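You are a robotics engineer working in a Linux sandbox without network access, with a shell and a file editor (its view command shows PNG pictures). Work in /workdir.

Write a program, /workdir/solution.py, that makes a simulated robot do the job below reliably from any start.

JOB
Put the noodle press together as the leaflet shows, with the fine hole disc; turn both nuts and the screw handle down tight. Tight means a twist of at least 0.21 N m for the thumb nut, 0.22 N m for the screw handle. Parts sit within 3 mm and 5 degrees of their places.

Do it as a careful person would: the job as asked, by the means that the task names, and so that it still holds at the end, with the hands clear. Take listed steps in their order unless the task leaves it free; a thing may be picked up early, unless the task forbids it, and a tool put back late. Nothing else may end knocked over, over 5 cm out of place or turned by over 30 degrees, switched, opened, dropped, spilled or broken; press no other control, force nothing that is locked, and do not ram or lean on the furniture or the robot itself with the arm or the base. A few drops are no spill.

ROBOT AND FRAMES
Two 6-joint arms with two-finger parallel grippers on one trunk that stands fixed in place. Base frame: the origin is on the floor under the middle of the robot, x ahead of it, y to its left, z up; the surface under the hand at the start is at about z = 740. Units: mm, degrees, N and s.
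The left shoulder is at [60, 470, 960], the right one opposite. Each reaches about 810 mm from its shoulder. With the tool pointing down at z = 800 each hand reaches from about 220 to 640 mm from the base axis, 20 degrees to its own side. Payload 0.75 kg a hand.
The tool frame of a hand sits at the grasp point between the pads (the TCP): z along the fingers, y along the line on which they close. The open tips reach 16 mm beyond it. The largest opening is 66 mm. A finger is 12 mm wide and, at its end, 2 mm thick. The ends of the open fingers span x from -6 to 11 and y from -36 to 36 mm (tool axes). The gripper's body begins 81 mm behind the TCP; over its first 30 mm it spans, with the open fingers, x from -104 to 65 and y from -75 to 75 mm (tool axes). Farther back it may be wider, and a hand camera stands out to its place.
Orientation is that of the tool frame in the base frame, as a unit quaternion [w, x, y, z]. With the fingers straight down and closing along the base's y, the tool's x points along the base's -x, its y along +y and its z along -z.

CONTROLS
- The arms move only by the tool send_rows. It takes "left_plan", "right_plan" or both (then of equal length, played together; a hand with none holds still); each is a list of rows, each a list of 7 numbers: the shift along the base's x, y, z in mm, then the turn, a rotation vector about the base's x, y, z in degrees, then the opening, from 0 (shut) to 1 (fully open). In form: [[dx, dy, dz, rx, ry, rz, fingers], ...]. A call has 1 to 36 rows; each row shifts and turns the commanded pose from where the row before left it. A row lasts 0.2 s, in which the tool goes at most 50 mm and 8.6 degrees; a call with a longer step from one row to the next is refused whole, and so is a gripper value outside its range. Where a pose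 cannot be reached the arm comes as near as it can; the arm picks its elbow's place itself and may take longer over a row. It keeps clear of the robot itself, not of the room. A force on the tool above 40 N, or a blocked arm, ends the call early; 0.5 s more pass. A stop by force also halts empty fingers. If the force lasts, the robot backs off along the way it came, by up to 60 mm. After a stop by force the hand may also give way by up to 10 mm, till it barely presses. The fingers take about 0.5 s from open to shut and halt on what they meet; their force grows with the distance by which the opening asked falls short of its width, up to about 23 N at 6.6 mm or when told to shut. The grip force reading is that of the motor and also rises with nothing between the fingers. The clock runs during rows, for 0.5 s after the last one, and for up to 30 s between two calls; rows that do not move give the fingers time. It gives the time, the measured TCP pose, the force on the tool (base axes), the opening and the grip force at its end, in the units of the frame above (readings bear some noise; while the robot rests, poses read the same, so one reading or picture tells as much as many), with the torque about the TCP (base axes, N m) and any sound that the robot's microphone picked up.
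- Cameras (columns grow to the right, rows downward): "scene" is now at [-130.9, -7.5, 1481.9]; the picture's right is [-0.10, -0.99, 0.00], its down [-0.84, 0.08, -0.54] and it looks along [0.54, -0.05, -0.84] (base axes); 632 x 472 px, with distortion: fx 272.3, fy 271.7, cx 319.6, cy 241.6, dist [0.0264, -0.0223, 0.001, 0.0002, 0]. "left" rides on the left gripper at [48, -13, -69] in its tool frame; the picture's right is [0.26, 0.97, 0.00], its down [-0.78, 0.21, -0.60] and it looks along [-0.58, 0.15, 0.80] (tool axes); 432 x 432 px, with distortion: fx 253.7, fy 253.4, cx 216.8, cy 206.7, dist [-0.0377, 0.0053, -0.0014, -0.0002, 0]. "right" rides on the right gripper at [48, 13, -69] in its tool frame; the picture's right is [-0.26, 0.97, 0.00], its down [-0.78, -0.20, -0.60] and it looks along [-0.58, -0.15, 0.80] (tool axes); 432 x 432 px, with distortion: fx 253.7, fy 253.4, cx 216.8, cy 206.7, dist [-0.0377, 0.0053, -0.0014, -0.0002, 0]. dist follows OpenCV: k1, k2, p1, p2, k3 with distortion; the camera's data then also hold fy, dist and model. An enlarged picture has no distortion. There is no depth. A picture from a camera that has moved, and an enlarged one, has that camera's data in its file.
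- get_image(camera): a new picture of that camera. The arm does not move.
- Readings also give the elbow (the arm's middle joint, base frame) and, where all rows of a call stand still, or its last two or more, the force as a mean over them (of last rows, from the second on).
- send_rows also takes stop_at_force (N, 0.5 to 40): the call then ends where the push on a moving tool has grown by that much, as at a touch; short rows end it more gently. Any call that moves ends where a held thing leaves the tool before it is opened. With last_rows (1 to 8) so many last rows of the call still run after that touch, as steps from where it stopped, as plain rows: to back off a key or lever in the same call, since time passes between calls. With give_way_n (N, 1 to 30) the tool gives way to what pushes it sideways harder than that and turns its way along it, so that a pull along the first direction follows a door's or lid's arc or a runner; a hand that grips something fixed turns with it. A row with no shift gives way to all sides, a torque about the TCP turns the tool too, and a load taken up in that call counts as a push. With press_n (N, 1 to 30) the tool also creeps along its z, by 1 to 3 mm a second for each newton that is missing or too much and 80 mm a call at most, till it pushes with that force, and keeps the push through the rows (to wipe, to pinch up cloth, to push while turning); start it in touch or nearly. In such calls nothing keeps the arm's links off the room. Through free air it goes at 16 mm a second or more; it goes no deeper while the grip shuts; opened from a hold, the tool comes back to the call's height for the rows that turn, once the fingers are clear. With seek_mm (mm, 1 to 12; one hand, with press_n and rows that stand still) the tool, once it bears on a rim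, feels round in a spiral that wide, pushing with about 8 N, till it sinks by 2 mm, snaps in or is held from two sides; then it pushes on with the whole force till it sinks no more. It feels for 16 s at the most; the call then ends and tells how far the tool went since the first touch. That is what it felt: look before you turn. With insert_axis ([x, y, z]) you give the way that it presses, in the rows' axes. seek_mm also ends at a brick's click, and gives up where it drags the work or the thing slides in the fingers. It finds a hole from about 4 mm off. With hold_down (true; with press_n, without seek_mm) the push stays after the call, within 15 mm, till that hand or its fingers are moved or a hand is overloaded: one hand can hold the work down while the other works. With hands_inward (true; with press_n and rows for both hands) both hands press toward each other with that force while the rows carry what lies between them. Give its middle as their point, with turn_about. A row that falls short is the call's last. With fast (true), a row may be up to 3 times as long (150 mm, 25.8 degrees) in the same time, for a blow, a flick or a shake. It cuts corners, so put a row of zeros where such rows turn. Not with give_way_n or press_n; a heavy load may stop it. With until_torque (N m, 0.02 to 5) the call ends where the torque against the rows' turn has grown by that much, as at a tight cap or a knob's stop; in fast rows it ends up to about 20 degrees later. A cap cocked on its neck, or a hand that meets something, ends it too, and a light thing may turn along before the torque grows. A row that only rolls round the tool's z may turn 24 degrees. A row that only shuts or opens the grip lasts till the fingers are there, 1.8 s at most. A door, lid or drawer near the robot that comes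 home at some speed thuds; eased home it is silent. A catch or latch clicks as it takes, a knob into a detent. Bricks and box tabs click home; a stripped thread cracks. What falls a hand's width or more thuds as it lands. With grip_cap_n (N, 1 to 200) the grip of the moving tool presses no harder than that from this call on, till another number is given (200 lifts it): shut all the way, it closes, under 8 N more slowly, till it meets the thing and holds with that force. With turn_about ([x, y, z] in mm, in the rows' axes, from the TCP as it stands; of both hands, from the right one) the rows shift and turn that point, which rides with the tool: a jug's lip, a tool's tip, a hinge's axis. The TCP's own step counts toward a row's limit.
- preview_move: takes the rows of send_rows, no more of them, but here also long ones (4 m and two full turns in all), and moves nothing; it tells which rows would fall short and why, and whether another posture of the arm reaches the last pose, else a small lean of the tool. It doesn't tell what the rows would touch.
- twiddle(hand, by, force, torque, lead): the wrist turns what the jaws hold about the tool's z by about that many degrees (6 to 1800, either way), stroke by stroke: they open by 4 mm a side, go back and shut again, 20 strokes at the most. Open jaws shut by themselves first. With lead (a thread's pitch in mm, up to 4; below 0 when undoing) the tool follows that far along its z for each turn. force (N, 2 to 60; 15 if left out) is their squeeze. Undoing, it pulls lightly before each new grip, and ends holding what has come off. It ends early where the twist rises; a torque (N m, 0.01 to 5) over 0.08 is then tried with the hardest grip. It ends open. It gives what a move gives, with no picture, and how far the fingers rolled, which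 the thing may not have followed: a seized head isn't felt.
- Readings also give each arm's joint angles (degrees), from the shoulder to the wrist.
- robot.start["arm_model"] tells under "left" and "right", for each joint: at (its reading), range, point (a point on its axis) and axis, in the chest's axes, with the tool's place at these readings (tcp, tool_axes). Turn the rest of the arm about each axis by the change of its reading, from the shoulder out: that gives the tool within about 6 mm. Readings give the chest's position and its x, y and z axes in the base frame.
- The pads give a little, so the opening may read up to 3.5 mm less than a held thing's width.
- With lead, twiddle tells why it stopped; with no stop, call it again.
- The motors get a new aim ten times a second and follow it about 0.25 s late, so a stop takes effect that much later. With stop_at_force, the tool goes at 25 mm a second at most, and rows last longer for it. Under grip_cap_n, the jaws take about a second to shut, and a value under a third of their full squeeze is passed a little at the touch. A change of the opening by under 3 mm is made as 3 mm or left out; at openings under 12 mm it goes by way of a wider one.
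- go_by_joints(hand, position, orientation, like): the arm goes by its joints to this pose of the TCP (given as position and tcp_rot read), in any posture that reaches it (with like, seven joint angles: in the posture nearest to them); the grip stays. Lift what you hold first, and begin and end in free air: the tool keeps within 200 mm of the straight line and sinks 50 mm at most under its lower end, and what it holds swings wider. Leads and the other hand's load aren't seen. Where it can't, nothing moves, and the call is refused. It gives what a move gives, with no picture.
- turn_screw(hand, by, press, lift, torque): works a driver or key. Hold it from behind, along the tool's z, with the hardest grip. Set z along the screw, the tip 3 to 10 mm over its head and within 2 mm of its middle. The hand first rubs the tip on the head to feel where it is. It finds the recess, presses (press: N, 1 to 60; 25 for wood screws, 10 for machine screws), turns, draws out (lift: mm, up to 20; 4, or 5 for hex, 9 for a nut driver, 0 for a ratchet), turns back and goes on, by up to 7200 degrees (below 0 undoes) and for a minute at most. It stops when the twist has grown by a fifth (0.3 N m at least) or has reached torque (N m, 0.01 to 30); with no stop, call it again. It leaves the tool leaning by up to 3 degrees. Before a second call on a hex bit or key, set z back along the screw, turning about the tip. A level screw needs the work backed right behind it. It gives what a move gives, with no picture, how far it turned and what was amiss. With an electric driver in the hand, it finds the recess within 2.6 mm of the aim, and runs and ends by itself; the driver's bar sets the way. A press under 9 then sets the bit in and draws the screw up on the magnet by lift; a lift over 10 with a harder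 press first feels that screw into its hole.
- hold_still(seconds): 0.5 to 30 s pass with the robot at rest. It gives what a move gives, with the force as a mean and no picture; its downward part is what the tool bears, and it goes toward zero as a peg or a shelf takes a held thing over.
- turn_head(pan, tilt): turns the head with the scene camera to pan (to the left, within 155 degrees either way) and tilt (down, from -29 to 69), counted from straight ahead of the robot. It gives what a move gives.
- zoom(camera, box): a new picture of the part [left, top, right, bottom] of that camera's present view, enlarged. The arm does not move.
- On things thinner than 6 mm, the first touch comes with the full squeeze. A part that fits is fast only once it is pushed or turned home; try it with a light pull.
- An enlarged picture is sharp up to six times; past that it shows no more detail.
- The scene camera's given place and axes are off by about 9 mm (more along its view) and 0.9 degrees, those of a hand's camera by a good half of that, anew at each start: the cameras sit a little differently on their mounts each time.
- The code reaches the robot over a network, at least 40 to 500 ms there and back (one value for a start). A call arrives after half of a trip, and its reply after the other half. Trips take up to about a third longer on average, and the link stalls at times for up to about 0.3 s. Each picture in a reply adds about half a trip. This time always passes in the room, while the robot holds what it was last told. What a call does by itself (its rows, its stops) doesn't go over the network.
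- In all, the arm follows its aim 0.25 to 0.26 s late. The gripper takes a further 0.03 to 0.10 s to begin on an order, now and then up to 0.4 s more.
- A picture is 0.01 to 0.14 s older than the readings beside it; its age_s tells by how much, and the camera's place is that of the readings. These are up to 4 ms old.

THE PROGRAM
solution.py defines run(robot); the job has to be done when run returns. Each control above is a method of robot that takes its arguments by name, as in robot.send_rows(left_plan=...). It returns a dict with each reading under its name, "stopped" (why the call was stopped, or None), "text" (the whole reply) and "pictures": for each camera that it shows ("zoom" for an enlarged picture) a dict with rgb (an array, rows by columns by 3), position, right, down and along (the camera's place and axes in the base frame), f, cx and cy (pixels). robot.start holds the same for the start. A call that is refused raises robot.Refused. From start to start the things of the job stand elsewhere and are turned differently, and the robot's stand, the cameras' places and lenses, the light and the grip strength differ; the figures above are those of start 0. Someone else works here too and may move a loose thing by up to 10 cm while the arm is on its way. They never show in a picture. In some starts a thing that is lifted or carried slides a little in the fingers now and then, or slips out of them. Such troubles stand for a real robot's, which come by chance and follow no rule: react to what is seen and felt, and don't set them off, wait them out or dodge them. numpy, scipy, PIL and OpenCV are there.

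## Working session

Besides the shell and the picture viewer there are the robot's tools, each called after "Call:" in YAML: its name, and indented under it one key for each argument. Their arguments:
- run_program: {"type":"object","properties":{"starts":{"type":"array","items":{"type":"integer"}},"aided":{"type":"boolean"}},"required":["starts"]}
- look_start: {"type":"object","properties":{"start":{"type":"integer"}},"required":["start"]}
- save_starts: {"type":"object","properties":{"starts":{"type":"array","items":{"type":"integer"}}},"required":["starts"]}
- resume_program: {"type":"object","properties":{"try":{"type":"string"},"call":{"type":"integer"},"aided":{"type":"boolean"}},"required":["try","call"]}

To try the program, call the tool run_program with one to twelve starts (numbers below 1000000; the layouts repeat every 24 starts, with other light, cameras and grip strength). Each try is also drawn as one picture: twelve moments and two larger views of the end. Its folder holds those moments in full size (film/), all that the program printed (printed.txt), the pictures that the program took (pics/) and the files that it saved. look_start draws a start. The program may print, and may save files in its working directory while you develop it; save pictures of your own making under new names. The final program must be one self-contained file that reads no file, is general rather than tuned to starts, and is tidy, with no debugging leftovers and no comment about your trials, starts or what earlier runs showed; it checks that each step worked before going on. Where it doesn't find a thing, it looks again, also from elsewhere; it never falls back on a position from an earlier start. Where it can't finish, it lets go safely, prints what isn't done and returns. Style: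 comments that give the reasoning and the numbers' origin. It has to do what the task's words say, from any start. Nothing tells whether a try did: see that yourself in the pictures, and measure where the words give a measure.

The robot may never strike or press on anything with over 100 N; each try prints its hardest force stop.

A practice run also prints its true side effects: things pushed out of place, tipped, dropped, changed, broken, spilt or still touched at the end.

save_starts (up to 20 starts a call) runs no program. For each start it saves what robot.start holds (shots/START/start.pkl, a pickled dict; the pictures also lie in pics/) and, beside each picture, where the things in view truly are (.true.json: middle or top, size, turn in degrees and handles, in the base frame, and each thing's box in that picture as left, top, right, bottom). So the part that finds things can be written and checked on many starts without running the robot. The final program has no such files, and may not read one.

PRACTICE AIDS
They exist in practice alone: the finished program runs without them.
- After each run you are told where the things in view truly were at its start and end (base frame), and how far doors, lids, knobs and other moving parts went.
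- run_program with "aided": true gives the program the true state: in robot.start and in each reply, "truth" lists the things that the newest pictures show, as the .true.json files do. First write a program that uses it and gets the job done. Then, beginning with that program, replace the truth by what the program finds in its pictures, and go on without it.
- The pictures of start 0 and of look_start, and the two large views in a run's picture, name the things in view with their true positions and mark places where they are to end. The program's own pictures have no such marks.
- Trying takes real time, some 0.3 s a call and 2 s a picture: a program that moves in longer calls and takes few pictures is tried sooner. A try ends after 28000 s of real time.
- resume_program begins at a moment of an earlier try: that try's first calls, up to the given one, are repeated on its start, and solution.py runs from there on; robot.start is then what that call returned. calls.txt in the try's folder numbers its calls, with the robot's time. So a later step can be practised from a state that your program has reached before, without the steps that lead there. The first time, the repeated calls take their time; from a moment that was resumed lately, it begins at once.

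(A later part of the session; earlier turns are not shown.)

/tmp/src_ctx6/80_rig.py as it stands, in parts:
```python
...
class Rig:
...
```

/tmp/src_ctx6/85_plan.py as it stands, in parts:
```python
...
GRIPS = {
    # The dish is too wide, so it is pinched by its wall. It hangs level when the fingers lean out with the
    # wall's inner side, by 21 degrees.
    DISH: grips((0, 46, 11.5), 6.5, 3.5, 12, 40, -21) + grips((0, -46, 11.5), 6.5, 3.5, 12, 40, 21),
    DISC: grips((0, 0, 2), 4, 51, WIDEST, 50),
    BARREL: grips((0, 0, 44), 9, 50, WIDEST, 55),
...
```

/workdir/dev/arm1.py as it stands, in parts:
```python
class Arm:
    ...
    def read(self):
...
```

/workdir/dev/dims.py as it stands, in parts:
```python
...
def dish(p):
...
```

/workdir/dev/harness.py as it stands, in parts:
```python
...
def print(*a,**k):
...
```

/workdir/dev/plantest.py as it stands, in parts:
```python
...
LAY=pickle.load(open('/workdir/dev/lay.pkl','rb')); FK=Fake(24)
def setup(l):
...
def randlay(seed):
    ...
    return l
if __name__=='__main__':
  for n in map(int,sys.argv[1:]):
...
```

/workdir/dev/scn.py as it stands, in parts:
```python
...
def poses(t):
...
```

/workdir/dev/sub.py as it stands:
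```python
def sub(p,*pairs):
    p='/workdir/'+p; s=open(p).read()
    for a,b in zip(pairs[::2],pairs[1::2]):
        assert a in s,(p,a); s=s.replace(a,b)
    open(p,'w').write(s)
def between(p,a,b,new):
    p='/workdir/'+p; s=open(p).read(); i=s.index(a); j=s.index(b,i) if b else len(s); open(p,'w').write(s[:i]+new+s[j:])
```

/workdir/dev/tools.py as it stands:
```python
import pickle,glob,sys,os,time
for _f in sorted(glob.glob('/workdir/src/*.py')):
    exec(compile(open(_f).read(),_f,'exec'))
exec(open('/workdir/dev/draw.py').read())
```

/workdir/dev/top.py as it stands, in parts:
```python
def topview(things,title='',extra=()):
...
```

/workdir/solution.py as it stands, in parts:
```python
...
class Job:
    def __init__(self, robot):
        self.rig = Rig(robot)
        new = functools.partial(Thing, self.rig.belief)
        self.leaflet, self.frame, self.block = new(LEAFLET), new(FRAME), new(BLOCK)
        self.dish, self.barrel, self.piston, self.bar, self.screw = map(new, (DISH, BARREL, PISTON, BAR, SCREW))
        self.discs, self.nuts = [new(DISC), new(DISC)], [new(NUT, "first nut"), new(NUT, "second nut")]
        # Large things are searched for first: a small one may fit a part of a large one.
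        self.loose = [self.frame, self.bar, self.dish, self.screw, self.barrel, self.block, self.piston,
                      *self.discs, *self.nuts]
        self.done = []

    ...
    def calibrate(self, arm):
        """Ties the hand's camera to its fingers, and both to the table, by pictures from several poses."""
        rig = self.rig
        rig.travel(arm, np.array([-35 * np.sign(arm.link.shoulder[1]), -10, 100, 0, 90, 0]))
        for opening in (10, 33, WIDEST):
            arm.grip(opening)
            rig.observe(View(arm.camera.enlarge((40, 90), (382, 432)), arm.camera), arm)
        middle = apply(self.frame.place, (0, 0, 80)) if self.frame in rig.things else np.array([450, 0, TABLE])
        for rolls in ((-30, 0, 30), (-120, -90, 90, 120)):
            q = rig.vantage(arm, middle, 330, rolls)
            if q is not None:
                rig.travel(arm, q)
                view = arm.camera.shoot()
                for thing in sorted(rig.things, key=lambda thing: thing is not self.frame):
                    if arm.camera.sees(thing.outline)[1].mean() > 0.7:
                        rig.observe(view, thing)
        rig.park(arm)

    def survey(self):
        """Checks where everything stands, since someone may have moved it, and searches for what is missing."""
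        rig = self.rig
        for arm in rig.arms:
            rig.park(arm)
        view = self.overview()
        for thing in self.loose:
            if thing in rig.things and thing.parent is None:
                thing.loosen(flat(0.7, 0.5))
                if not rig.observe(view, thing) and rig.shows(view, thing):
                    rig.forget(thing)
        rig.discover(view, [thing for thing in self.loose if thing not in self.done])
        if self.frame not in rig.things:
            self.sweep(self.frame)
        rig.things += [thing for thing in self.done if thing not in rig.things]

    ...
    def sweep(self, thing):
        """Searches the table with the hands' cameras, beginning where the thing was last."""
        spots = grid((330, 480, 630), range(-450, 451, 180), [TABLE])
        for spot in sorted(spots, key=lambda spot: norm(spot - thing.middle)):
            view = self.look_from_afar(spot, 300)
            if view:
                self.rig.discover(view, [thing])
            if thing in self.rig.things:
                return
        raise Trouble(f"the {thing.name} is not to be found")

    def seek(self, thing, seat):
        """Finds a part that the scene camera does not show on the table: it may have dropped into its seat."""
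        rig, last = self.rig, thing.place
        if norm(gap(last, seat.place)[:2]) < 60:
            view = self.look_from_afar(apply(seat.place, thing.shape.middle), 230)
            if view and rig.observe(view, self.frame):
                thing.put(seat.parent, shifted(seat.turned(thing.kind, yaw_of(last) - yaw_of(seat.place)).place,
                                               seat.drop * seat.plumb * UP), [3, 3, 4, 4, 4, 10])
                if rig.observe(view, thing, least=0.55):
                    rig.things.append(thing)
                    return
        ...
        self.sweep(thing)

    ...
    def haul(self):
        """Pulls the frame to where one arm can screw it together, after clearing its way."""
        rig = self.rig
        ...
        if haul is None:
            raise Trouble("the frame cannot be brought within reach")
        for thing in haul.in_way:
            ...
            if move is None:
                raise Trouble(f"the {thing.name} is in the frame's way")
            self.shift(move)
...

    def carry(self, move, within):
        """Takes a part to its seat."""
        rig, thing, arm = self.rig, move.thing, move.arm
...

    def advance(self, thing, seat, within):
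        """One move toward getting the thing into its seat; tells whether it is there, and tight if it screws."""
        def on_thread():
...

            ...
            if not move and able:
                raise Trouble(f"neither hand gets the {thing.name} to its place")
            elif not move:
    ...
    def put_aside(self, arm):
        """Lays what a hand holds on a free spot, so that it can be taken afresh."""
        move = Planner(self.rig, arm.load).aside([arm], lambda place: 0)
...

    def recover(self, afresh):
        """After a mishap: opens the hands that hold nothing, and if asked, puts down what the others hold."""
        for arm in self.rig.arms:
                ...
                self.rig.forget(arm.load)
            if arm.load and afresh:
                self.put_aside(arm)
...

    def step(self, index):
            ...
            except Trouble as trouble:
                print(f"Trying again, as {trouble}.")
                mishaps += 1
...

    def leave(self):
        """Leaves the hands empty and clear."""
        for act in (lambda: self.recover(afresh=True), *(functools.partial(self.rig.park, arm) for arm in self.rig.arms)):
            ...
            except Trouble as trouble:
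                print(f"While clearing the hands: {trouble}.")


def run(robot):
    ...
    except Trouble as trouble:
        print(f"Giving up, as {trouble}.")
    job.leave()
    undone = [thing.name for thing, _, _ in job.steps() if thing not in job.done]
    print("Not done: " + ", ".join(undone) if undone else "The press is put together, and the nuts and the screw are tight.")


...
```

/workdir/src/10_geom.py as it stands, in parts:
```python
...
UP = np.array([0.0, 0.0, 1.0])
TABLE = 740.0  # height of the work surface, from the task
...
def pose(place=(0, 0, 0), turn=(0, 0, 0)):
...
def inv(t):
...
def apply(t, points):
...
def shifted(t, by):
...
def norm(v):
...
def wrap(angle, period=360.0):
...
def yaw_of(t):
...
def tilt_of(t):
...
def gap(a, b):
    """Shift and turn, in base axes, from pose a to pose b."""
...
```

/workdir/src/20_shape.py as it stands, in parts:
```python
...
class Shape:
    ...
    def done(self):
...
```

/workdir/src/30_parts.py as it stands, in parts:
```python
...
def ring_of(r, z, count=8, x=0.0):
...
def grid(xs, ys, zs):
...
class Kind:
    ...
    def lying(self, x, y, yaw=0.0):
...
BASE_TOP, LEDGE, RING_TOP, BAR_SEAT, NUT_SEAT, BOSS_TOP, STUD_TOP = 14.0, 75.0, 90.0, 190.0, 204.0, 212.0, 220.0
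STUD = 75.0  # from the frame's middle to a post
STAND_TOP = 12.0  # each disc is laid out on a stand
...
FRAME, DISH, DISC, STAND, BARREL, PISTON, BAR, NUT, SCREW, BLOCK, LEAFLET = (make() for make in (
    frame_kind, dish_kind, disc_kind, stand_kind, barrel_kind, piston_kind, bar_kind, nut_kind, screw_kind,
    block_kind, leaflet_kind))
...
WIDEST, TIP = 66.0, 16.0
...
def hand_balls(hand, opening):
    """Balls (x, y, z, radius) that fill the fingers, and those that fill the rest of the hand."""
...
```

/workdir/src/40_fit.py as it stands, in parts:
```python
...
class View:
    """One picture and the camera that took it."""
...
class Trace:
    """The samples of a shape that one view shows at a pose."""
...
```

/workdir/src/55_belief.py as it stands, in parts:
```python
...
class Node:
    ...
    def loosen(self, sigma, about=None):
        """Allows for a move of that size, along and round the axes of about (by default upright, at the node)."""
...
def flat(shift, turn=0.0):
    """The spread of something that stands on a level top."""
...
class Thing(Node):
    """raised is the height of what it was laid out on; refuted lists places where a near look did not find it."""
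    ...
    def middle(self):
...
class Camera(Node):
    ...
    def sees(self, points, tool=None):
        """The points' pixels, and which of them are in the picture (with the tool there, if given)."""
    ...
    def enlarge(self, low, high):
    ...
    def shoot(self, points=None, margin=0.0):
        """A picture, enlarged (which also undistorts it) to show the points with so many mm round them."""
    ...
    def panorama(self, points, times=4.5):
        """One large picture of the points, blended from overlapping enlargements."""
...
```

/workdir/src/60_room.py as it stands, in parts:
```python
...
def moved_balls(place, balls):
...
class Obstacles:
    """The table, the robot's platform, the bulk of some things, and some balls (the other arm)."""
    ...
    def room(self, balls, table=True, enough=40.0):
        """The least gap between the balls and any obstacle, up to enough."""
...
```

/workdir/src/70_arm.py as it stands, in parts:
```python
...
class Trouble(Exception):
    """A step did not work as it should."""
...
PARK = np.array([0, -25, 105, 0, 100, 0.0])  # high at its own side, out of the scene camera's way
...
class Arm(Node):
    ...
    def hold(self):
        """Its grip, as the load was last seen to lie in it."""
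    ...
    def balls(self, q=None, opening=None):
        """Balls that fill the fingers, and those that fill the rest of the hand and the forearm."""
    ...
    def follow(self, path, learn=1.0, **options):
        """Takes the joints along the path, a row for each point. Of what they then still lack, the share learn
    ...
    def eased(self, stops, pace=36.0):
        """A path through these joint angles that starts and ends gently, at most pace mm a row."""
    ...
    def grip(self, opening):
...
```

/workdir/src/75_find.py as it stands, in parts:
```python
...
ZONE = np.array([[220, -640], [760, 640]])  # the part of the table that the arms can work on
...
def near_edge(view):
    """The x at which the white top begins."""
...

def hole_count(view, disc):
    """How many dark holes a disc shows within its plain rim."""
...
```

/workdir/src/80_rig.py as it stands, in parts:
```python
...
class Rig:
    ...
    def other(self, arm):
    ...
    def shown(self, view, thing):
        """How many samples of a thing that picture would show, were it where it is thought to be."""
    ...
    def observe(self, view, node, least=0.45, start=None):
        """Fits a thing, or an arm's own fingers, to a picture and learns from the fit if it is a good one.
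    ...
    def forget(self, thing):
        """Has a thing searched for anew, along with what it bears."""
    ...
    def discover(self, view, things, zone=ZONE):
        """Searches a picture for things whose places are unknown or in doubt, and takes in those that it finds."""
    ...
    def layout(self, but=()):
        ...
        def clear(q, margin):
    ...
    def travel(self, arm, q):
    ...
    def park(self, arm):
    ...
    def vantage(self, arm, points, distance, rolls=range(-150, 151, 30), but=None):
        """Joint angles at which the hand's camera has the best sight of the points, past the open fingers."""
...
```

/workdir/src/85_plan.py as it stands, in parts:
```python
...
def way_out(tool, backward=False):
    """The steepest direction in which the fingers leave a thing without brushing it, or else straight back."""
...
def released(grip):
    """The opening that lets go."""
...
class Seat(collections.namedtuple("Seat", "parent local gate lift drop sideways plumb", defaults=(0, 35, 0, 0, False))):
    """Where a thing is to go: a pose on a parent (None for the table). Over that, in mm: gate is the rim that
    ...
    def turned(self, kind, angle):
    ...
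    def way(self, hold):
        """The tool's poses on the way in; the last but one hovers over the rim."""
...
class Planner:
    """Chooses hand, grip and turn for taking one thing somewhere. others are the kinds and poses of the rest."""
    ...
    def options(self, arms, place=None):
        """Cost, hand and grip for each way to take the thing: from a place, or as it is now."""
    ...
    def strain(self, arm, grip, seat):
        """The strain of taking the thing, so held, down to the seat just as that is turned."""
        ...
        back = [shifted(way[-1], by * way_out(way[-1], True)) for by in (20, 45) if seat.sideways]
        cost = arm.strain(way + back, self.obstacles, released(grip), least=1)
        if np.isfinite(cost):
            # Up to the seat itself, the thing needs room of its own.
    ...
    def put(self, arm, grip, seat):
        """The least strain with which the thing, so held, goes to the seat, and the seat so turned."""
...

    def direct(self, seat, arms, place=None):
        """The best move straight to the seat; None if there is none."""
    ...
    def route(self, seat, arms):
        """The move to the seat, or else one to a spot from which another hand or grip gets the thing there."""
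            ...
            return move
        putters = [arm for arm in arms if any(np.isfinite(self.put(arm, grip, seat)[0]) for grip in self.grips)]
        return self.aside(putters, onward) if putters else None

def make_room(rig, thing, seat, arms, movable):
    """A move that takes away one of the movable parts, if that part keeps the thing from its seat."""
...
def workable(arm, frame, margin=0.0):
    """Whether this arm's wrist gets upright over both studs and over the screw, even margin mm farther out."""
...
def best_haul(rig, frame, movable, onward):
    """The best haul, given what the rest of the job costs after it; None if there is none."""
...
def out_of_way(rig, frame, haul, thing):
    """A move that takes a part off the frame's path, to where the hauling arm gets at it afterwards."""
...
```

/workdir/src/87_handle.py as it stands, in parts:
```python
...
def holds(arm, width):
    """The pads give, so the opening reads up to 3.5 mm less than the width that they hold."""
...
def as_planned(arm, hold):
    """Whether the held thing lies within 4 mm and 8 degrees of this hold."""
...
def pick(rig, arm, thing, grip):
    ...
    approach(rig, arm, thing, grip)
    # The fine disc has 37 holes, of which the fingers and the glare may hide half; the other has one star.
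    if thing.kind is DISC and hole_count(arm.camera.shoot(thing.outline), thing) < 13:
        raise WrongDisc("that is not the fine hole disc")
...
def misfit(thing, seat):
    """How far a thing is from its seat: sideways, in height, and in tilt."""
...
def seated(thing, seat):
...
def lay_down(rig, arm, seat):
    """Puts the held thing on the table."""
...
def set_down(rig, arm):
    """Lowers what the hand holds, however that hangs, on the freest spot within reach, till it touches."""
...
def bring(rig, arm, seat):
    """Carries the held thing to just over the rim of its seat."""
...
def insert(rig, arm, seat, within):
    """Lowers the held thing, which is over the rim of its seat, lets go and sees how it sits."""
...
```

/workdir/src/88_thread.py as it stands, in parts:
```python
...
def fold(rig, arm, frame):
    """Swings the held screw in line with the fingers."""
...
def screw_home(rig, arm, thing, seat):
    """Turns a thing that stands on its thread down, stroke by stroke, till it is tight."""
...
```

```bash
cd /workdir; cat > src/90_job.py <<'EOF'
# ---------------------------------------------------------------- the job

class Job:
    def __init__(self, robot):
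        self.rig = Rig(robot)
        new = functools.partial(Thing, self.rig.belief)
        self.leaflet, self.frame, self.block = new(LEAFLET), new(FRAME), new(BLOCK)
        self.dish, self.barrel, self.piston, self.bar, self.screw = map(new, (DISH, BARREL, PISTON, BAR, SCREW))
        self.discs = [new(DISC, raised=STAND_TOP), new(DISC, raised=STAND_TOP)]
        self.nuts = [new(NUT, "first nut"), new(NUT, "second nut")]
        # Large things are searched for first: a small one may fit a part of a large one.
        self.loose = [self.frame, self.bar, self.dish, self.screw, self.barrel, self.block, self.piston,
                      *self.discs, *self.nuts]
        self.done = []

    def pending(self):
        """The parts still to go on, in the leaflet's order, each with its seat and how closely it is lined up
        (a third of its play)."""
        frame = self.frame
        steps = [(self.dish, Seat(frame, pose((0, 0, BASE_TOP)), lift=50, drop=0.5, sideways=92), 0.8),
                 (self.discs[0], Seat(frame, pose((0, 0, LEDGE)), 15, 60, drop=17), 0.8),
                 (self.barrel, Seat(frame, pose((0, 0, LEDGE + 3)), 12, 50), 1.0),
                 (self.piston, Seat(self.barrel, pose(), 60, 25), 0.6),
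                 (self.bar, Seat(frame, pose((0, 0, BAR_SEAT)), 30, 20), 0.7),
                 # The nuts and the screw slide on freely; only their last 7 and 10 mm are turned.
                 (self.nuts[0], Seat(frame, pose((-STUD, 0, NUT_SEAT)), 16, 12, drop=7, plumb=True), 0.6),
                 (self.nuts[1], Seat(frame, pose((STUD, 0, NUT_SEAT)), 16, 12, drop=7, plumb=True), 0.6),
                 (self.screw, Seat(frame, pose((0, 0, BOSS_TOP - 57)), 57, 10, drop=10, plumb=True), 0.8)]
        return [step for step in steps if step[0] not in self.done]

    # ---- looking

    def overview(self):
        return self.rig.head.panorama(np.r_[grid(*ZONE.T, (TABLE, TABLE + 100)), [[850, 0, TABLE + 290]]])

    def wake(self):
        """Finds the things, and how the arms and cameras truly stand to them."""
        rig = self.rig
        for arm in rig.arms:
            arm.follow(arm.eased([arm.goal, PARK]))
        view = self.overview()
        rig.discover(view, [self.leaflet], np.array([[560, -350], [900, 350]]))
        rig.discover(view, self.loose)
        rig.near = near_edge(view)
        self.discs.sort(key=lambda disc: -hole_count(view, disc) if disc in rig.things else -FEW_HOLES)
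        for arm in rig.arms:
            with contextlib.suppress(Trouble):  # every later picture adds to the calibration, too
                self.calibrate(arm)
        for disc in [disc for disc in self.discs if disc in rig.things]:
            stand = Thing(rig.belief, STAND)
            stand.put(None, STAND.lying(*disc.place[:2, 3]), flat(2))
            rig.things.append(stand)

    def calibrate(self, arm):
        """Ties the hand's camera to its fingers, and both to the table, by pictures from several poses."""
        rig = self.rig
        rig.park(rig.other(arm))
        rig.travel(arm, np.array([-35 * np.sign(arm.link.shoulder[1]), -10, 100, 0, 90, 0]))
        for opening in (10, 33, WIDEST):
            arm.grip(opening)
            rig.observe(View(arm.camera.enlarge((40, 90), (382, 432)), arm.camera), arm)
        for rolls in ((-30, 0, 30), (-120, -90, 90, 120)) if self.frame in rig.things else ():
            q = rig.vantage(arm, apply(self.frame.place, [(0, 0, 80)]), 330, rolls, but=self.frame)
            if q is not None:
                rig.travel(arm, q)
                view = arm.camera.shoot()
                for thing in sorted(rig.things, key=lambda thing: thing is not self.frame):
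                    if arm.camera.sees(thing.outline)[1].mean() > 0.7:
                        rig.observe(view, thing)

    def survey(self):
        """Checks where everything stands, since someone may have moved it, and searches for what is missing."""
        def in_doubt(thing):
            if thing not in rig.things:
                return True
            thing.loosen(flat(0.7, 0.5))
            whole = len(Trace(view, thing.shape, thing.place, whole=True))
            return not rig.observe(view, thing) and rig.shown(view, thing) > 0.6 * whole

        rig = self.rig
        for arm in rig.arms:
            rig.park(arm)
        view = self.overview()
        self.frame.refuted = []  # nothing else can be mistaken for it
        rig.discover(view, [thing for thing in self.loose if thing.parent is None and in_doubt(thing)])
        if self.frame not in rig.things:
            self.sweep(self.frame, 420)
        rig.ghosts = []

    def look_from_afar(self, points, distance):
        """A picture of these points from the nearer free hand that gets a sight of them; None if neither does."""
        rig = self.rig
        for arm in sorted(rig.arms, key=lambda arm: norm(points[0] - arm.link.shoulder)):
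            q = None if arm.load else rig.vantage(arm, points, distance)
            if q is not None:
                rig.park(rig.other(arm))
                rig.travel(arm, q)
                arm.grip(WIDEST)
                return arm.camera.shoot()
        return None

    def sweep(self, thing, distance=300):
        """Searches the table with the hands' cameras, beginning where the thing was last."""
        spots = [thing.middle * (1, 1, 0) + TABLE * UP, *grid((330, 480, 630), range(-450, 451, 180), [TABLE])]
        for spot in sorted(spots, key=lambda spot: norm(spot - thing.middle)):
            view = self.look_from_afar(spot + ring_of(40, 15), distance)
            if view:
                self.rig.discover(view, [thing])
            if thing in self.rig.things:
                return
        raise Trouble(f"the {thing.name} is not to be found")

    def seek(self, thing, seat):
        """Finds a part that the scene camera does not show on the table: it may have dropped into its seat."""
        rig, last = self.rig, thing.place
        if norm(gap(last, seat.place)[:2]) < 60:
            place = shifted(seat.turned(thing.kind, yaw_of(last) - yaw_of(seat.place)).place, seat.drop * seat.plumb * UP)
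            view = self.look_from_afar(apply(place, thing.kind.balls[:, :3]), 230)
            if view and rig.observe(view, self.frame):
                thing.put(seat.parent, place, [3, 3, 4, 4, 4, 10])
                if rig.observe(view, thing, least=0.55):
                    rig.things.append(thing)
                    return
                thing.put(None, last, np.zeros(6))
        self.sweep(thing)

    # ---- building

    def movable(self, but=None):
        return [thing for thing, _, _ in self.pending()
                if thing in self.rig.things and thing.parent is None and thing.kind is not DISC and thing is not but]

    def shift(self, move):
        pick(self.rig, move.arm, move.thing, move.grip)
        lay_down(self.rig, move.arm, move.seat)

    def cost_after(self, haul):
        """What it costs to pass parts on by way of the table, with the frame where a haul leaves it."""
        rig, was = self.rig, self.frame.local
        cost = 0.7 * sum(norm((thing.middle - haul.arm.link.shoulder)[:2]) > 620 for thing in self.movable())
        self.frame.local = haul.path[-1]
        for thing, seat, _ in self.pending():
            if thing.kind in (DISH, DISC) and thing in rig.things and thing.parent is None:
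                planner = Planner(rig, thing, rig.layout(but=[thing, *haul.in_way]))
                if not planner.direct(seat, rig.arms):
                    # The thin disc is hard to take off the bare table.
                    cost += (4 if thing.kind is DISC else 1) if planner.putters(seat, rig.arms) else 20
        self.frame.local = was
        return cost

    def haul(self):
        """Pulls the frame to where one arm can screw it together, after clearing its way."""
        rig = self.rig
        haul = best_haul(rig, self.frame, self.movable(), self.cost_after)
        if haul is None:
            raise Trouble("the frame cannot be brought within reach")
        for thing in [thing for thing in self.movable() if thing in haul.in_way]:
            move = out_of_way(rig, self.frame, haul, thing)
            if move is None:
                raise Trouble(f"the {thing.name} is in the frame's way")
            self.shift(move)
        self.doubt_dish()
        drag(rig, self.frame, haul)

    def doubt_dish(self):
        """The dish stands loose on the base, so it is measured again whenever that may have shaken it."""
        self.done = [thing for thing in self.done if thing is not self.dish]

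    def carry(self, move, within):
        """Takes a part to its seat."""
        rig, thing, arm = self.rig, move.thing, move.arm
        pick(rig, arm, thing, move.grip)
        if thing is self.screw:
            fold(rig, arm, self.frame)
        if not as_planned(arm, move.grip.hold):
            move = Planner(rig, thing).direct(move.seat, [arm])
        if not move:
            raise Trouble(f"the {thing.name} does not get to its place as it lies in the fingers")
        bring(rig, arm, move.seat)
        insert(rig, arm, move.seat, within)

    def advance(self, thing, seat, within):
        """One move toward getting the thing into its seat; tells whether it is there, and tight if it screws."""
        def entered():
            """Whether the thing is in its seat, or lacks only being turned down or centred."""
            aside, _, tilt = misfit(thing, seat)
            nearly = seat.plumb and aside < 4 or seat.sideways and aside < 20 and tilt < 4
            return seated(thing, seat) or thing.parent is seat.parent and nearly

        rig = self.rig
        if thing not in rig.things:
            self.seek(thing, seat)
        # The frame is pulled near before anything goes on it.
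        able = [arm for arm in rig.arms if workable(arm, self.frame.place)]
        held = [arm for arm in rig.arms if arm.load and (arm.load is not thing or not able)]
        if held:
            self.put_aside(held[0])
            return False
        if not able and (seat.plumb or not entered()):
            self.haul()
            return False
        arms = able if seat.plumb else rig.arms
        arm = min(arms, key=lambda arm: norm(self.frame.middle - arm.link.shoulder))
        if not entered():
            move = Planner(rig, thing).route(seat, arms)
            if not move and thing.parent in rig.arms:
                self.put_aside(thing.parent)
                return False
            move = move or make_room(rig, thing, seat, arms, self.movable(but=thing))
            if not move:
                raise Trouble(f"neither hand gets the {thing.name} to its place")
            if move.seat.parent is None:
                self.shift(move)
                return False
            self.carry(move, within)
            arm = move.arm
        if not entered():
            raise Trouble(f"the {thing.name} does not sit right")
        if seat.plumb:
            screw_home(rig, arm, thing, seat)
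        elif seat.sideways:
            # Half of what is allowed, or three quarters once other parts are in the way of the hand.
            centre(rig, arm, thing, seat, within, 2.2 if self.done else 1.5)
        return seated(thing, seat)

    def build(self):
        """Works on the first step that is not done, till all are or one has gone wrong a dozen times."""
        mishaps = collections.Counter()
        for _ in range(70):
            if not self.pending():
                return
            thing, seat, within = self.pending()[0]
            try:
                self.recover(afresh=mishaps[thing] % 3 == 2)
                self.survey()
                if self.advance(thing, seat, within):
                    self.done.append(thing)
                    if thing is self.screw:
                        self.doubt_dish()
            except (Trouble, np.linalg.LinAlgError) as trouble:
                mishaps[thing] += 1
                if mishaps[thing] == 12:
                    raise Trouble(trouble) from trouble
                print(f"Trying again, as {trouble}.")
                for arm in self.rig.arms:
                    arm.shunned = np.r_[arm.shunned, [arm.q]]
                if isinstance(trouble, WrongDisc):
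                    self.discs.reverse()

    # ---- when something goes wrong

    def put_aside(self, arm):
        """Lays what a hand holds on a free spot, so that it can be taken afresh."""
        move = Planner(self.rig, arm.load).aside([arm], lambda place: 0)
        if move:
            with contextlib.suppress(Trouble):
                lay_down(self.rig, arm, move.seat)
        if arm.load:
            set_down(self.rig, arm)

    def recover(self, afresh):
        """After a mishap: opens the hands that hold nothing, and if asked, puts down what the others hold."""
        for arm in self.rig.arms:
            if arm.load and not holds(arm, arm.held.width):
                self.rig.forget(arm.load)
            if arm.load and afresh and not self.rig.ghosts:
                self.put_aside(arm)
            elif not arm.load and arm.order == 0:
                arm.grip(min(arm.opening + 12, WIDEST))

    def leave(self):
        """Leaves the hands empty and clear."""
        self.rig.ghosts, ghosts = [], self.rig.ghosts
        for act in (lambda: self.recover(afresh=True), *(functools.partial(self.rig.park, arm) for arm in self.rig.arms)):
            try:
                act()
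            except Trouble as trouble:
                print(f"While clearing the hands: {trouble}.")


def run(robot):
    job = Job(robot)
    try:
        job.wake()
        job.build()
    except Trouble as trouble:
        print(f"Giving up, as {trouble}.")
    job.leave()
    undone = [thing.name for thing, _, _ in job.pending()]
    print("Not done: " + ", ".join(undone) if undone else "The press is put together, and the nuts and the screw are tight.")
EOF
cat > /tmp/e4.py <<'EOF'
exec(open('dev/sub.py').read())
sub('src/90_job.py',"        self.rig.ghosts, ghosts = [], self.rig.ghosts\n","",
"            if arm.load and afresh and not self.rig.ghosts:","            if arm.load and afresh:")
sub('src/75_find.py','def hole_count(','''FEW_HOLES = 13  # the fine disc has 37, of which fingers and glare may hide half; the other has one star


def hole_count(''')
sub('src/87_handle.py','''    # The fine disc has 37 holes, of which the fingers and the glare may hide half; the other has one star.
''','','thing) < 13:','thing) < FEW_HOLES:')
sub('src/85_plan.py','''        putters = [arm for arm in arms if any(np.isfinite(self.put(arm, grip, seat)[0]) for grip in self.grips)]
''','''        putters = self.putters(seat, arms)
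''','''    def direct(self''','''    def putters(self, seat, arms):
        return [arm for arm in arms if any(self.put(arm, grip, seat)[1] for grip in self.grips)]

    def direct(self''')
between('dev/plantest.py',"if __name__=='__main__':",None,'''class Done(Exception): pass
def simulate(n):
    job=setup(LAY[n] if n<12 else randlay(n)); rig=job.rig; F=job.frame; t0=time.time(); out=[]; bad=[]
    rig.near=job.discs[1].place[0,3]-70; G=globals()
    def shift(m): out.append('%s>%d,%d %s%.0f'%(m.thing.name,*m.seat.place[:2,3],m.arm.hand[0],m.cost)); m.thing.put(None,m.seat.place,flat(1))
    def carry(m,w):
        out.append('%s %s%.0f%s'%(m.thing.name,m.arm.hand[0],m.cost,'/t%.0f'%tilt_of(m.grip.hold@pose(turn=(180,0,0))) if m.thing.kind is DISH else '')); m.thing.put(m.seat.parent,m.seat.place,flat(1))
    def drag(rig,F,h): out.append('HAUL %s %d turn %.0f c%.0f'%(h.arm.hand,len(h.path)*10-10,wrap(yaw_of(h.path[-1])-yaw_of(h.path[0])),h.cost)); F.local=h.path[-1]
    def centre(rig,arm,dish,*a):
        o=list(Planner(rig,dish).options(rig.arms)); out.append('(re %s)'%('%.0f'%min(o,key=rating)[0] if o else 'NONE'))
        if not o: bad.append('no repinch%d'%len(job.done))
        if sum(rig.vantage(arm,dish.outline,230,r,but=dish) is not None for r in ((-30, 0, 30), (-150, -120, 120, 150), (-90, -60, 60, 90)))<2: bad.append('few views')
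    job.shift,job.carry,G['drag'],G['centre'],G['screw_home']=shift,carry,drag,centre,lambda *a:None
    for k in range(40):
        if not job.pending(): break
        thing,seat,w=job.pending()[0]
        try:
            if job.advance(thing,seat,w):
                job.done.append(thing)
                if thing is job.screw: job.doubt_dish()
        except Trouble as t:
            bad.append(str(t)); cv2.imwrite('/tmp/f_%d.png'%n,topview(rig.layout(),'%d %s'%(n,bad),[[(rig.near,-650),(rig.near,650)],ring_of(60,0,5)[:,:2]+thing.middle[:2]])[...,::-1])
            if 'frame' in str(t): break
            thing.put(seat.parent,seat.place,flat(1))
    else: bad.append('LOOP')
    if bad or not os.environ.get('Q'): print(n,'%.0fs'%(time.time()-t0),bad,'; '.join(out),flush=True)
if __name__=='__main__':
  for n in map(int,sys.argv[1:]): simulate(n)
''')
EOF
python /tmp/e4.py; python tools/names.py x; export OMP_NUM_THREADS=1 OPENBLAS_NUM_THREADS=1; (timeout 550 python dev/plantest.py 0 1 2 3 4 5 > /tmp/p1.txt 2>&1 &  timeout 550 python dev/plantest.py 6 7 8 9 10 11 > /tmp/p2.txt 2>&1; wait); cat /tmp/p1.txt /tmp/p2.txt
```

```text
unused local count in _add
unused local low in hand_balls
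unused local r in hand_balls
unused local angle in edge_maps
unused local along in eased
unused local view in look
unused local loose in hauls
unused local lane in hauls
unused local move in layout_after
unused local there in pinches
unused local pads in look_at_load
unused local rel0 in observe
unused local shape in observe
unused local items in observe
undefined NAMES in observe
undefined JOB in run
unused globals ['resume', 'traceback']
unused methods ['persistent_id', 'persistent_load']
0 37s ['neither hand gets the dish to its place'] first nut>449,-315 r2; HAUL right 180 turn -47 c28; (re 7); disc l6; barrel r2; piston r2; bar r1; first nut r1; second nut r1; screw r1; (re 7)
1 151s ['neither hand gets the dish to its place', 'neither hand gets the first nut to its place', 'neither hand gets the second nut to its place', 'neither hand gets the screw to its place'] HAUL left 60 turn 25 c32; (re 8); disc l3; barrel l2; piston l3; bar r6; (re 8)
2 36s ['neither hand gets the dish to its place'] piston>450,-385 r2; screw>508,-533 r2; HAUL right 320 turn -32 c42; (re 7); disc>384,35 l6; disc r4; barrel>383,35 l4; barrel r2; piston r2; bar r2; first nut>374,0 l9; first nut r2; second nut r2; screw r1; (re 7)
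3 34s ['neither hand gets the dish to its place'] barrel>334,420 l2; HAUL left 150 turn 2 c29; (re 8); disc l3; barrel l1; piston>330,35 r4; piston l2; bar>394,0 r4; bar l2; first nut>324,70 r3; first nut l2; second nut l2; screw>407,37 r4; screw l2; (re 8)
4 32s ['neither hand gets the dish to its place'] barrel>458,-420 r2; HAUL right 180 turn -17 c28; (re 7); disc l7; barrel r1; piston r2; bar r1; first nut r2; second nut r2; screw r1; (re 7)
5 27s ['neither hand gets the dish to its place'] barrel>438,560 l2; HAUL left 40 turn -10 c26; (re 7); disc l3; barrel l1; piston l2; bar l9; first nut l2; second nut>324,140 l4; second nut l2; screw>406,72 r3; screw l2; (re 7)
6 30s ['neither hand gets the dish to its place'] HAUL right 80 turn 32 c26; (re 7); disc r6; barrel r4; piston r3; bar r1; first nut r1; second nut>499,-455 r3; second nut r1; screw r2; (re 7)
7 36s ['neither hand gets the dish to its place'] HAUL right 20 turn 2 c24; (re 7); disc l6; barrel r2; piston r3; bar r1; first nut>484,-420 r3; first nut r1; second nut r2; screw r2; (re 7)
8 39s ['neither hand gets the dish to its place'] first nut>344,-455 r2; HAUL right 200 turn -16 c29; (re 7); disc l6; barrel l5; piston r3; bar r1; first nut r1; second nut r2; screw r1; (re 7)
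9 31s ['neither hand gets the dish to its place'] dish>429,420 l6; HAUL left 190 turn -26 c31; (re 7); disc l3; barrel l2; piston l4; bar>359,0 r3; bar l2; first nut>324,0 r3; first nut l2; second nut>324,0 r3; second nut l1; screw l3; (re 7)
10 31s ['neither hand gets the dish to its place'] piston>401,-455 r2; HAUL right 170 turn 0 c29; (re 7); disc l6; barrel l5; piston r2; bar r1; first nut r2; second nut r3; screw>433,-288 r10; screw r1; (re 7)
11 15s ['neither hand gets the dish to its place'] (re 7); disc l3; barrel l1; piston>280,35 r4; piston l2; bar>310,35 r3; bar l1; first nut>309,105 r4; first nut l1; second nut l2; screw>274,115 r3; screw l2; (re 7)
```

```bash
cd /workdir; cat > /tmp/d1.py <<'EOF'
import sys; sys.argv=sys.argv[:1]
exec(open('/workdir/dev/plantest.py').read().split("class Done")[0])
job=setup(LAY[11]); rig=job.rig; F=job.frame
thing,seat,w=job.pending()[0]
ob=Obstacles([(FRAME,F.place)])
np.set_printoptions(precision=1,suppress=True,linewidth=200)
f,b=hand_balls('left',12)
for g in GRIPS[DISH][:len(GRIPS[DISH])//2]:
    t=tilt_of(g.hold@pose(turn=(180,0,0)))
    if t<44: continue
    for a in range(-90,91,10):
        s=seat.turned(DISH,a); way=s.way(g.hold); way[-1]=shifted(way[-1],3*UP)
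        way+= [shifted(way[-1], by * way_out(way[-1], True)) for by in (20, 45)]
        r=np.array([min(ob.room(moved_balls(x,f),False),ob.room(moved_balls(x,b))-5) for x in way])
        l=[ob.room(moved_balls(x@inv(g.hold),DISH.balls),False) for x in way[:3]]
        if r.min()>-3: print('%.0f'%t,np.sign(g.hold[0,2]),a,r,np.array(l))
EOF
python /tmp/d1.py
```

```text
53 -1.0 -90 [35.  13.8  9.8  0.4  0.4  9.1 17.9] [ 8.7 12.   8. ]
53 -1.0 10 [35.  13.7  9.7 -1.3 -1.8  6.9 22.6] [ 8.7 12.   8. ]
53 -1.0 20 [35.  13.7  9.7  0.9  1.7 11.5 23.8] [ 9. 12.  8.]
53 -1.0 30 [35.  13.7  9.7  0.9  1.7 11.5 23.8] [ 9.2 12.   8. ]
53 -1.0 40 [35.  13.7  9.7  0.9  1.7 11.5 23.8] [ 8.7 12.   8. ]
53 -1.0 50 [35.  13.7  9.7  0.9  1.7 11.5 23.8] [ 9.6 12.   8. ]
53 -1.0 60 [35.  13.7  9.7  0.9  1.7 11.5 23.8] [ 8.8 12.   8. ]
53 -1.0 70 [35.  13.7  9.7  0.9  1.7 11.5 23.8] [ 8.9 12.   8. ]
53 -1.0 80 [35.  13.7  9.7  0.9  1.7 11.5 23.8] [ 9.4 12.   8. ]
53 -1.0 90 [35.  13.7  9.7  0.4  0.4  9.1 17.9] [ 8.7 12.   8. ]
44 -1.0 -90 [35.  26.8  9.8 -2.1 -2.1  4.  11.1] [ 8.7 12.   8. ]
44 -1.0 10 [35.  35.  15.1 -2.1 -2.1  8.4 17.8] [ 8.7 12.   8. ]
44 -1.0 20 [35.  35.  15.  -1.1 -1.   9.2 21.6] [ 9. 12.  8.]
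44 -1.0 30 [35.  35.  12.9 -1.1 -1.   9.2 21.6] [ 9.2 12.   8. ]
44 -1.0 40 [35.  35.  10.4 -1.1 -1.   9.2 21.6] [ 8.7 12.   8. ]
44 -1.0 50 [35.  35.   9.8 -1.1 -1.   9.2 21.6] [ 9.6 12.   8. ]
44 -1.0 60 [35.  35.   9.8 -1.1 -1.   9.2 21.6] [ 8.8 12.   8. ]
44 -1.0 70 [35.  35.   9.8 -1.1 -1.   9.2 21.6] [ 8.9 12.   8. ]
44 -1.0 80 [35.  33.8  9.8 -1.1 -1.   9.2 18.8] [ 9.4 12.   8. ]
44 -1.0 90 [35.  26.8  9.8 -2.1 -2.1  4.  11.1] [ 8.7 12.   8. ]
44 1.0 -80 [35.  34.4  8.5 -2.  -2.   8.5 20.7] [ 9.4 12.   8. ]
44 1.0 -70 [35.  35.   8.5 -2.  -2.   8.5 21.7] [ 8.9 12.   8. ]
44 1.0 -60 [35.  35.   8.5 -2.  -2.   8.5 21.7] [ 8.8 12.   8. ]
44 1.0 -50 [35.  35.   8.5 -2.  -2.   8.5 21.7] [ 9.6 12.   8. ]
44 1.0 -40 [35.  35.   9.4 -2.  -2.   8.5 21.7] [ 8.7 12.   8. ]
44 1.0 -30 [35.  35.  12.2 -2.  -2.   8.5 21.7] [ 9.2 12.   8. ]
44 1.0 -20 [35.  35.  13.6 -2.  -2.   8.5 21.7] [ 9. 12.  8.]
44 1.0 -10 [35.  35.  13.7 -2.  -2.   6.7 18.7] [ 8.7 12.   8. ]
49 1.0 -80 [35.  34.5  8.5 -1.1 -1.1  9.6 22.8] [ 9.4 12.   8. ]
49 1.0 -70 [35.  35.   8.5 -1.1 -1.1  9.6 22.8] [ 8.9 12.   8. ]
49 1.0 -60 [35.  35.   8.5 -1.1 -1.1  9.6 22.8] [ 8.8 12.   8. ]
49 1.0 -50 [35.  35.   8.5 -1.1 -1.1  9.6 22.8] [ 9.6 12.   8. ]
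49 1.0 -40 [35.  35.   9.2 -1.1 -1.1  9.6 22.8] [ 8.7 12.   8. ]
49 1.0 -30 [35.  35.  11.9 -1.1 -1.1  9.6 22.8] [ 9.2 12.   8. ]
49 1.0 -20 [35.  35.  13.6 -1.1 -1.1  9.6 22.8] [ 9. 12.  8.]
49 1.0 -10 [35.  35.  13.7 -2.9 -2.9  7.7 18.5] [ 8.7 12.   8. ]
53 1.0 -90 [35.  27.6  8.5 -1.  -1.   8.2 19.5] [ 8.7 12.   8. ]
53 1.0 -80 [35.  34.7  8.5 -0.2 -0.2 10.7 24. ] [ 9.4 12.   8. ]
53 1.0 -70 [35.  35.   8.5 -0.2 -0.2 10.7 24. ] [ 8.9 12.   8. ]
53 1.0 -60 [35.  35.   8.5 -0.2 -0.2 10.7 24. ] [ 8.8 12.   8. ]
53 1.0 -50 [35.  35.   8.5 -0.2 -0.2 10.7 24. ] [ 9.6 12.   8. ]
53 1.0 -40 [35.  35.   9.1 -0.2 -0.2 10.7 24. ] [ 8.7 12.   8. ]
53 1.0 -30 [35.  35.  11.7 -0.2 -0.2 10.7 24. ] [ 9.2 12.   8. ]
53 1.0 -20 [35.  35.  13.6 -0.2 -0.2 10.7 24. ] [ 9. 12.  8.]
53 1.0 90 [35.  27.6  8.5 -1.  -1.   8.2 19.5] [ 8.7 12.   8. ]
```

```bash
cd /workdir; cat > /tmp/e5.py <<'EOF'
exec(open('dev/sub.py').read())
sub('src/85_plan.py','''        cost = arm.strain(way + back, self.obstacles, released(grip), least=1)
''','''        # Beside the ring there is just room for the shut fingers; as they open, one may brush it.
        cost = arm.strain(way + back, self.obstacles, grip.width if seat.sideways else released(grip), least=1)
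''')
EOF
python /tmp/e5.py; export OMP_NUM_THREADS=1 OPENBLAS_NUM_THREADS=1; (timeout 550 python dev/plantest.py 0 1 2 3 4 5 > /tmp/p1.txt 2>&1 &  timeout 550 python dev/plantest.py 6 7 8 9 10 11 > /tmp/p2.txt 2>&1; wait); cat /tmp/p1.txt /tmp/p2.txt
```

```text
0 24s [] HAUL left 260 turn 42 c10; dish l10/t44; (re 7); disc l3; barrel l1; piston l8; bar>309,0 r3; bar l1; first nut>344,350 l4; first nut l2; second nut>274,0 r3; second nut l2; screw>259,-72 r3; screw l2; (re 7)
1 124s ['neither hand gets the first nut to its place', 'neither hand gets the second nut to its place', 'neither hand gets the screw to its place'] HAUL left 60 turn 25 c12; dish l9/t44; (re 8); disc l3; barrel l2; piston l3; bar r6; (re 8)
2 37s ['neither hand gets the dish to its place'] piston>450,-385 r2; screw>508,-533 r2; HAUL right 320 turn -32 c42; (re 7); disc>384,35 l6; disc r4; barrel>383,35 l4; barrel r2; piston r2; bar r2; first nut>374,0 l9; first nut r2; second nut r2; screw r1; (re 7)
3 21s [] barrel>334,420 l2; HAUL left 150 turn 2 c9; dish l8/t44; (re 8); disc l3; barrel l1; piston>330,35 r4; piston l2; bar>394,0 r4; bar l2; first nut>324,70 r3; first nut l2; second nut l2; screw>407,37 r4; screw l2; (re 8)
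4 19s [] barrel>458,-420 r2; HAUL right 180 turn -17 c9; dish>413,70 l13; dish r9/t44; (re 7); disc l7; barrel r1; piston r2; bar r1; first nut r2; second nut r2; screw r1; (re 7)
5 14s [] barrel>438,560 l2; HAUL left 40 turn -10 c6; dish l8/t44; (re 7); disc l3; barrel l1; piston l2; bar l9; first nut l2; second nut>324,140 l4; second nut l2; screw>406,72 r3; screw l2; (re 7)
6 10s [] HAUL right 80 turn 32 c6; dish r9/t44; (re 7); disc r6; barrel r4; piston r3; bar r1; first nut r1; second nut>499,-455 r3; second nut r1; screw r2; (re 7)
7 12s [] HAUL right 20 turn 2 c4; dish l9/t44; (re 7); disc l6; barrel r2; piston r3; bar r1; first nut>484,-420 r3; first nut r1; second nut r2; screw r2; (re 7)
8 18s [] first nut>344,-455 r2; HAUL right 200 turn -16 c10; dish>379,105 l13; dish r10/t44; (re 7); disc l6; barrel l5; piston r3; bar r1; first nut r1; second nut r2; screw r1; (re 7)
9 16s [] dish>429,420 l6; HAUL left 190 turn -26 c12; dish l8/t44; (re 7); disc l3; barrel l2; piston l4; bar>359,0 r3; bar l2; first nut>324,0 r3; first nut l2; second nut>324,0 r3; second nut l1; screw l3; (re 7)
10 11s [] piston>401,-455 r2; HAUL right 170 turn 0 c9; dish l10/t49; (re 7); disc l6; barrel l5; piston r2; bar r1; first nut r2; second nut r3; screw>433,-288 r10; screw r1; (re 7)
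11 11s [] dish l8/t44; (re 7); disc l3; barrel l1; piston>280,35 r4; piston l2; bar>310,35 r3; bar l1; first nut>309,105 r4; first nut l1; second nut l2; screw>274,115 r3; screw l2; (re 7)
```

```bash
cd /workdir; python -c "
import cv2,numpy as np
a=[cv2.imread('/tmp/f_%d.png'%n) for n in (1,2)]; print(a[0].shape); cv2.imwrite('/tmp/a.png',np.vstack(a))"; cat dev/top.py
```

```text
(260, 546, 3)
def topview(things,title='',extra=()):
    s=0.42; im=np.full((int(620*s),int(1300*s),3),255,np.uint8)
    P=lambda p:np.c_[(650-p[:,1])*s,(820-p[:,0])*s].astype(np.int32)
    for y in(470,-470):
        for r in(495,596): cv2.circle(im,tuple(int(v) for v in P(np.array([[60,y]]))[0]),int(r*s),(215,215,215),1)
    col={'frame':(0,120,0),'dish':(120,120,120),'disc':(200,150,0),'barrel':(160,90,0),'piston':(0,0,200),'bar':(0,170,120),'nut':(255,120,0),'screw':(220,0,0),'block':(90,60,30),'leaflet':(170,170,255),'stand':(0,0,0)}
    for kind,place in things:
        for b in kind.bulk:
            pts=apply(place,Kind._skin(*b)[:,:3]); cv2.polylines(im,[cv2.convexHull(P(pts))],True,col[kind.name],1,cv2.LINE_AA)
    for pts in extra: cv2.polylines(im,[P(np.array(pts))],False,(255,0,255),1,cv2.LINE_AA)
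    cv2.putText(im,title,(3,14),0,.45,(0,0,0),1); cv2.rectangle(im,(0,0),im.shape[1::-1],(0,0,0),1); return im
KINDS=dict(leaflet=LEAFLET,frame=FRAME,block=BLOCK,dish=DISH,barrel=BARREL,piston=PISTON,bar=BAR,screw=SCREW,disc=DISC,star=DISC,nut0=NUT,nut1=NUT)
```

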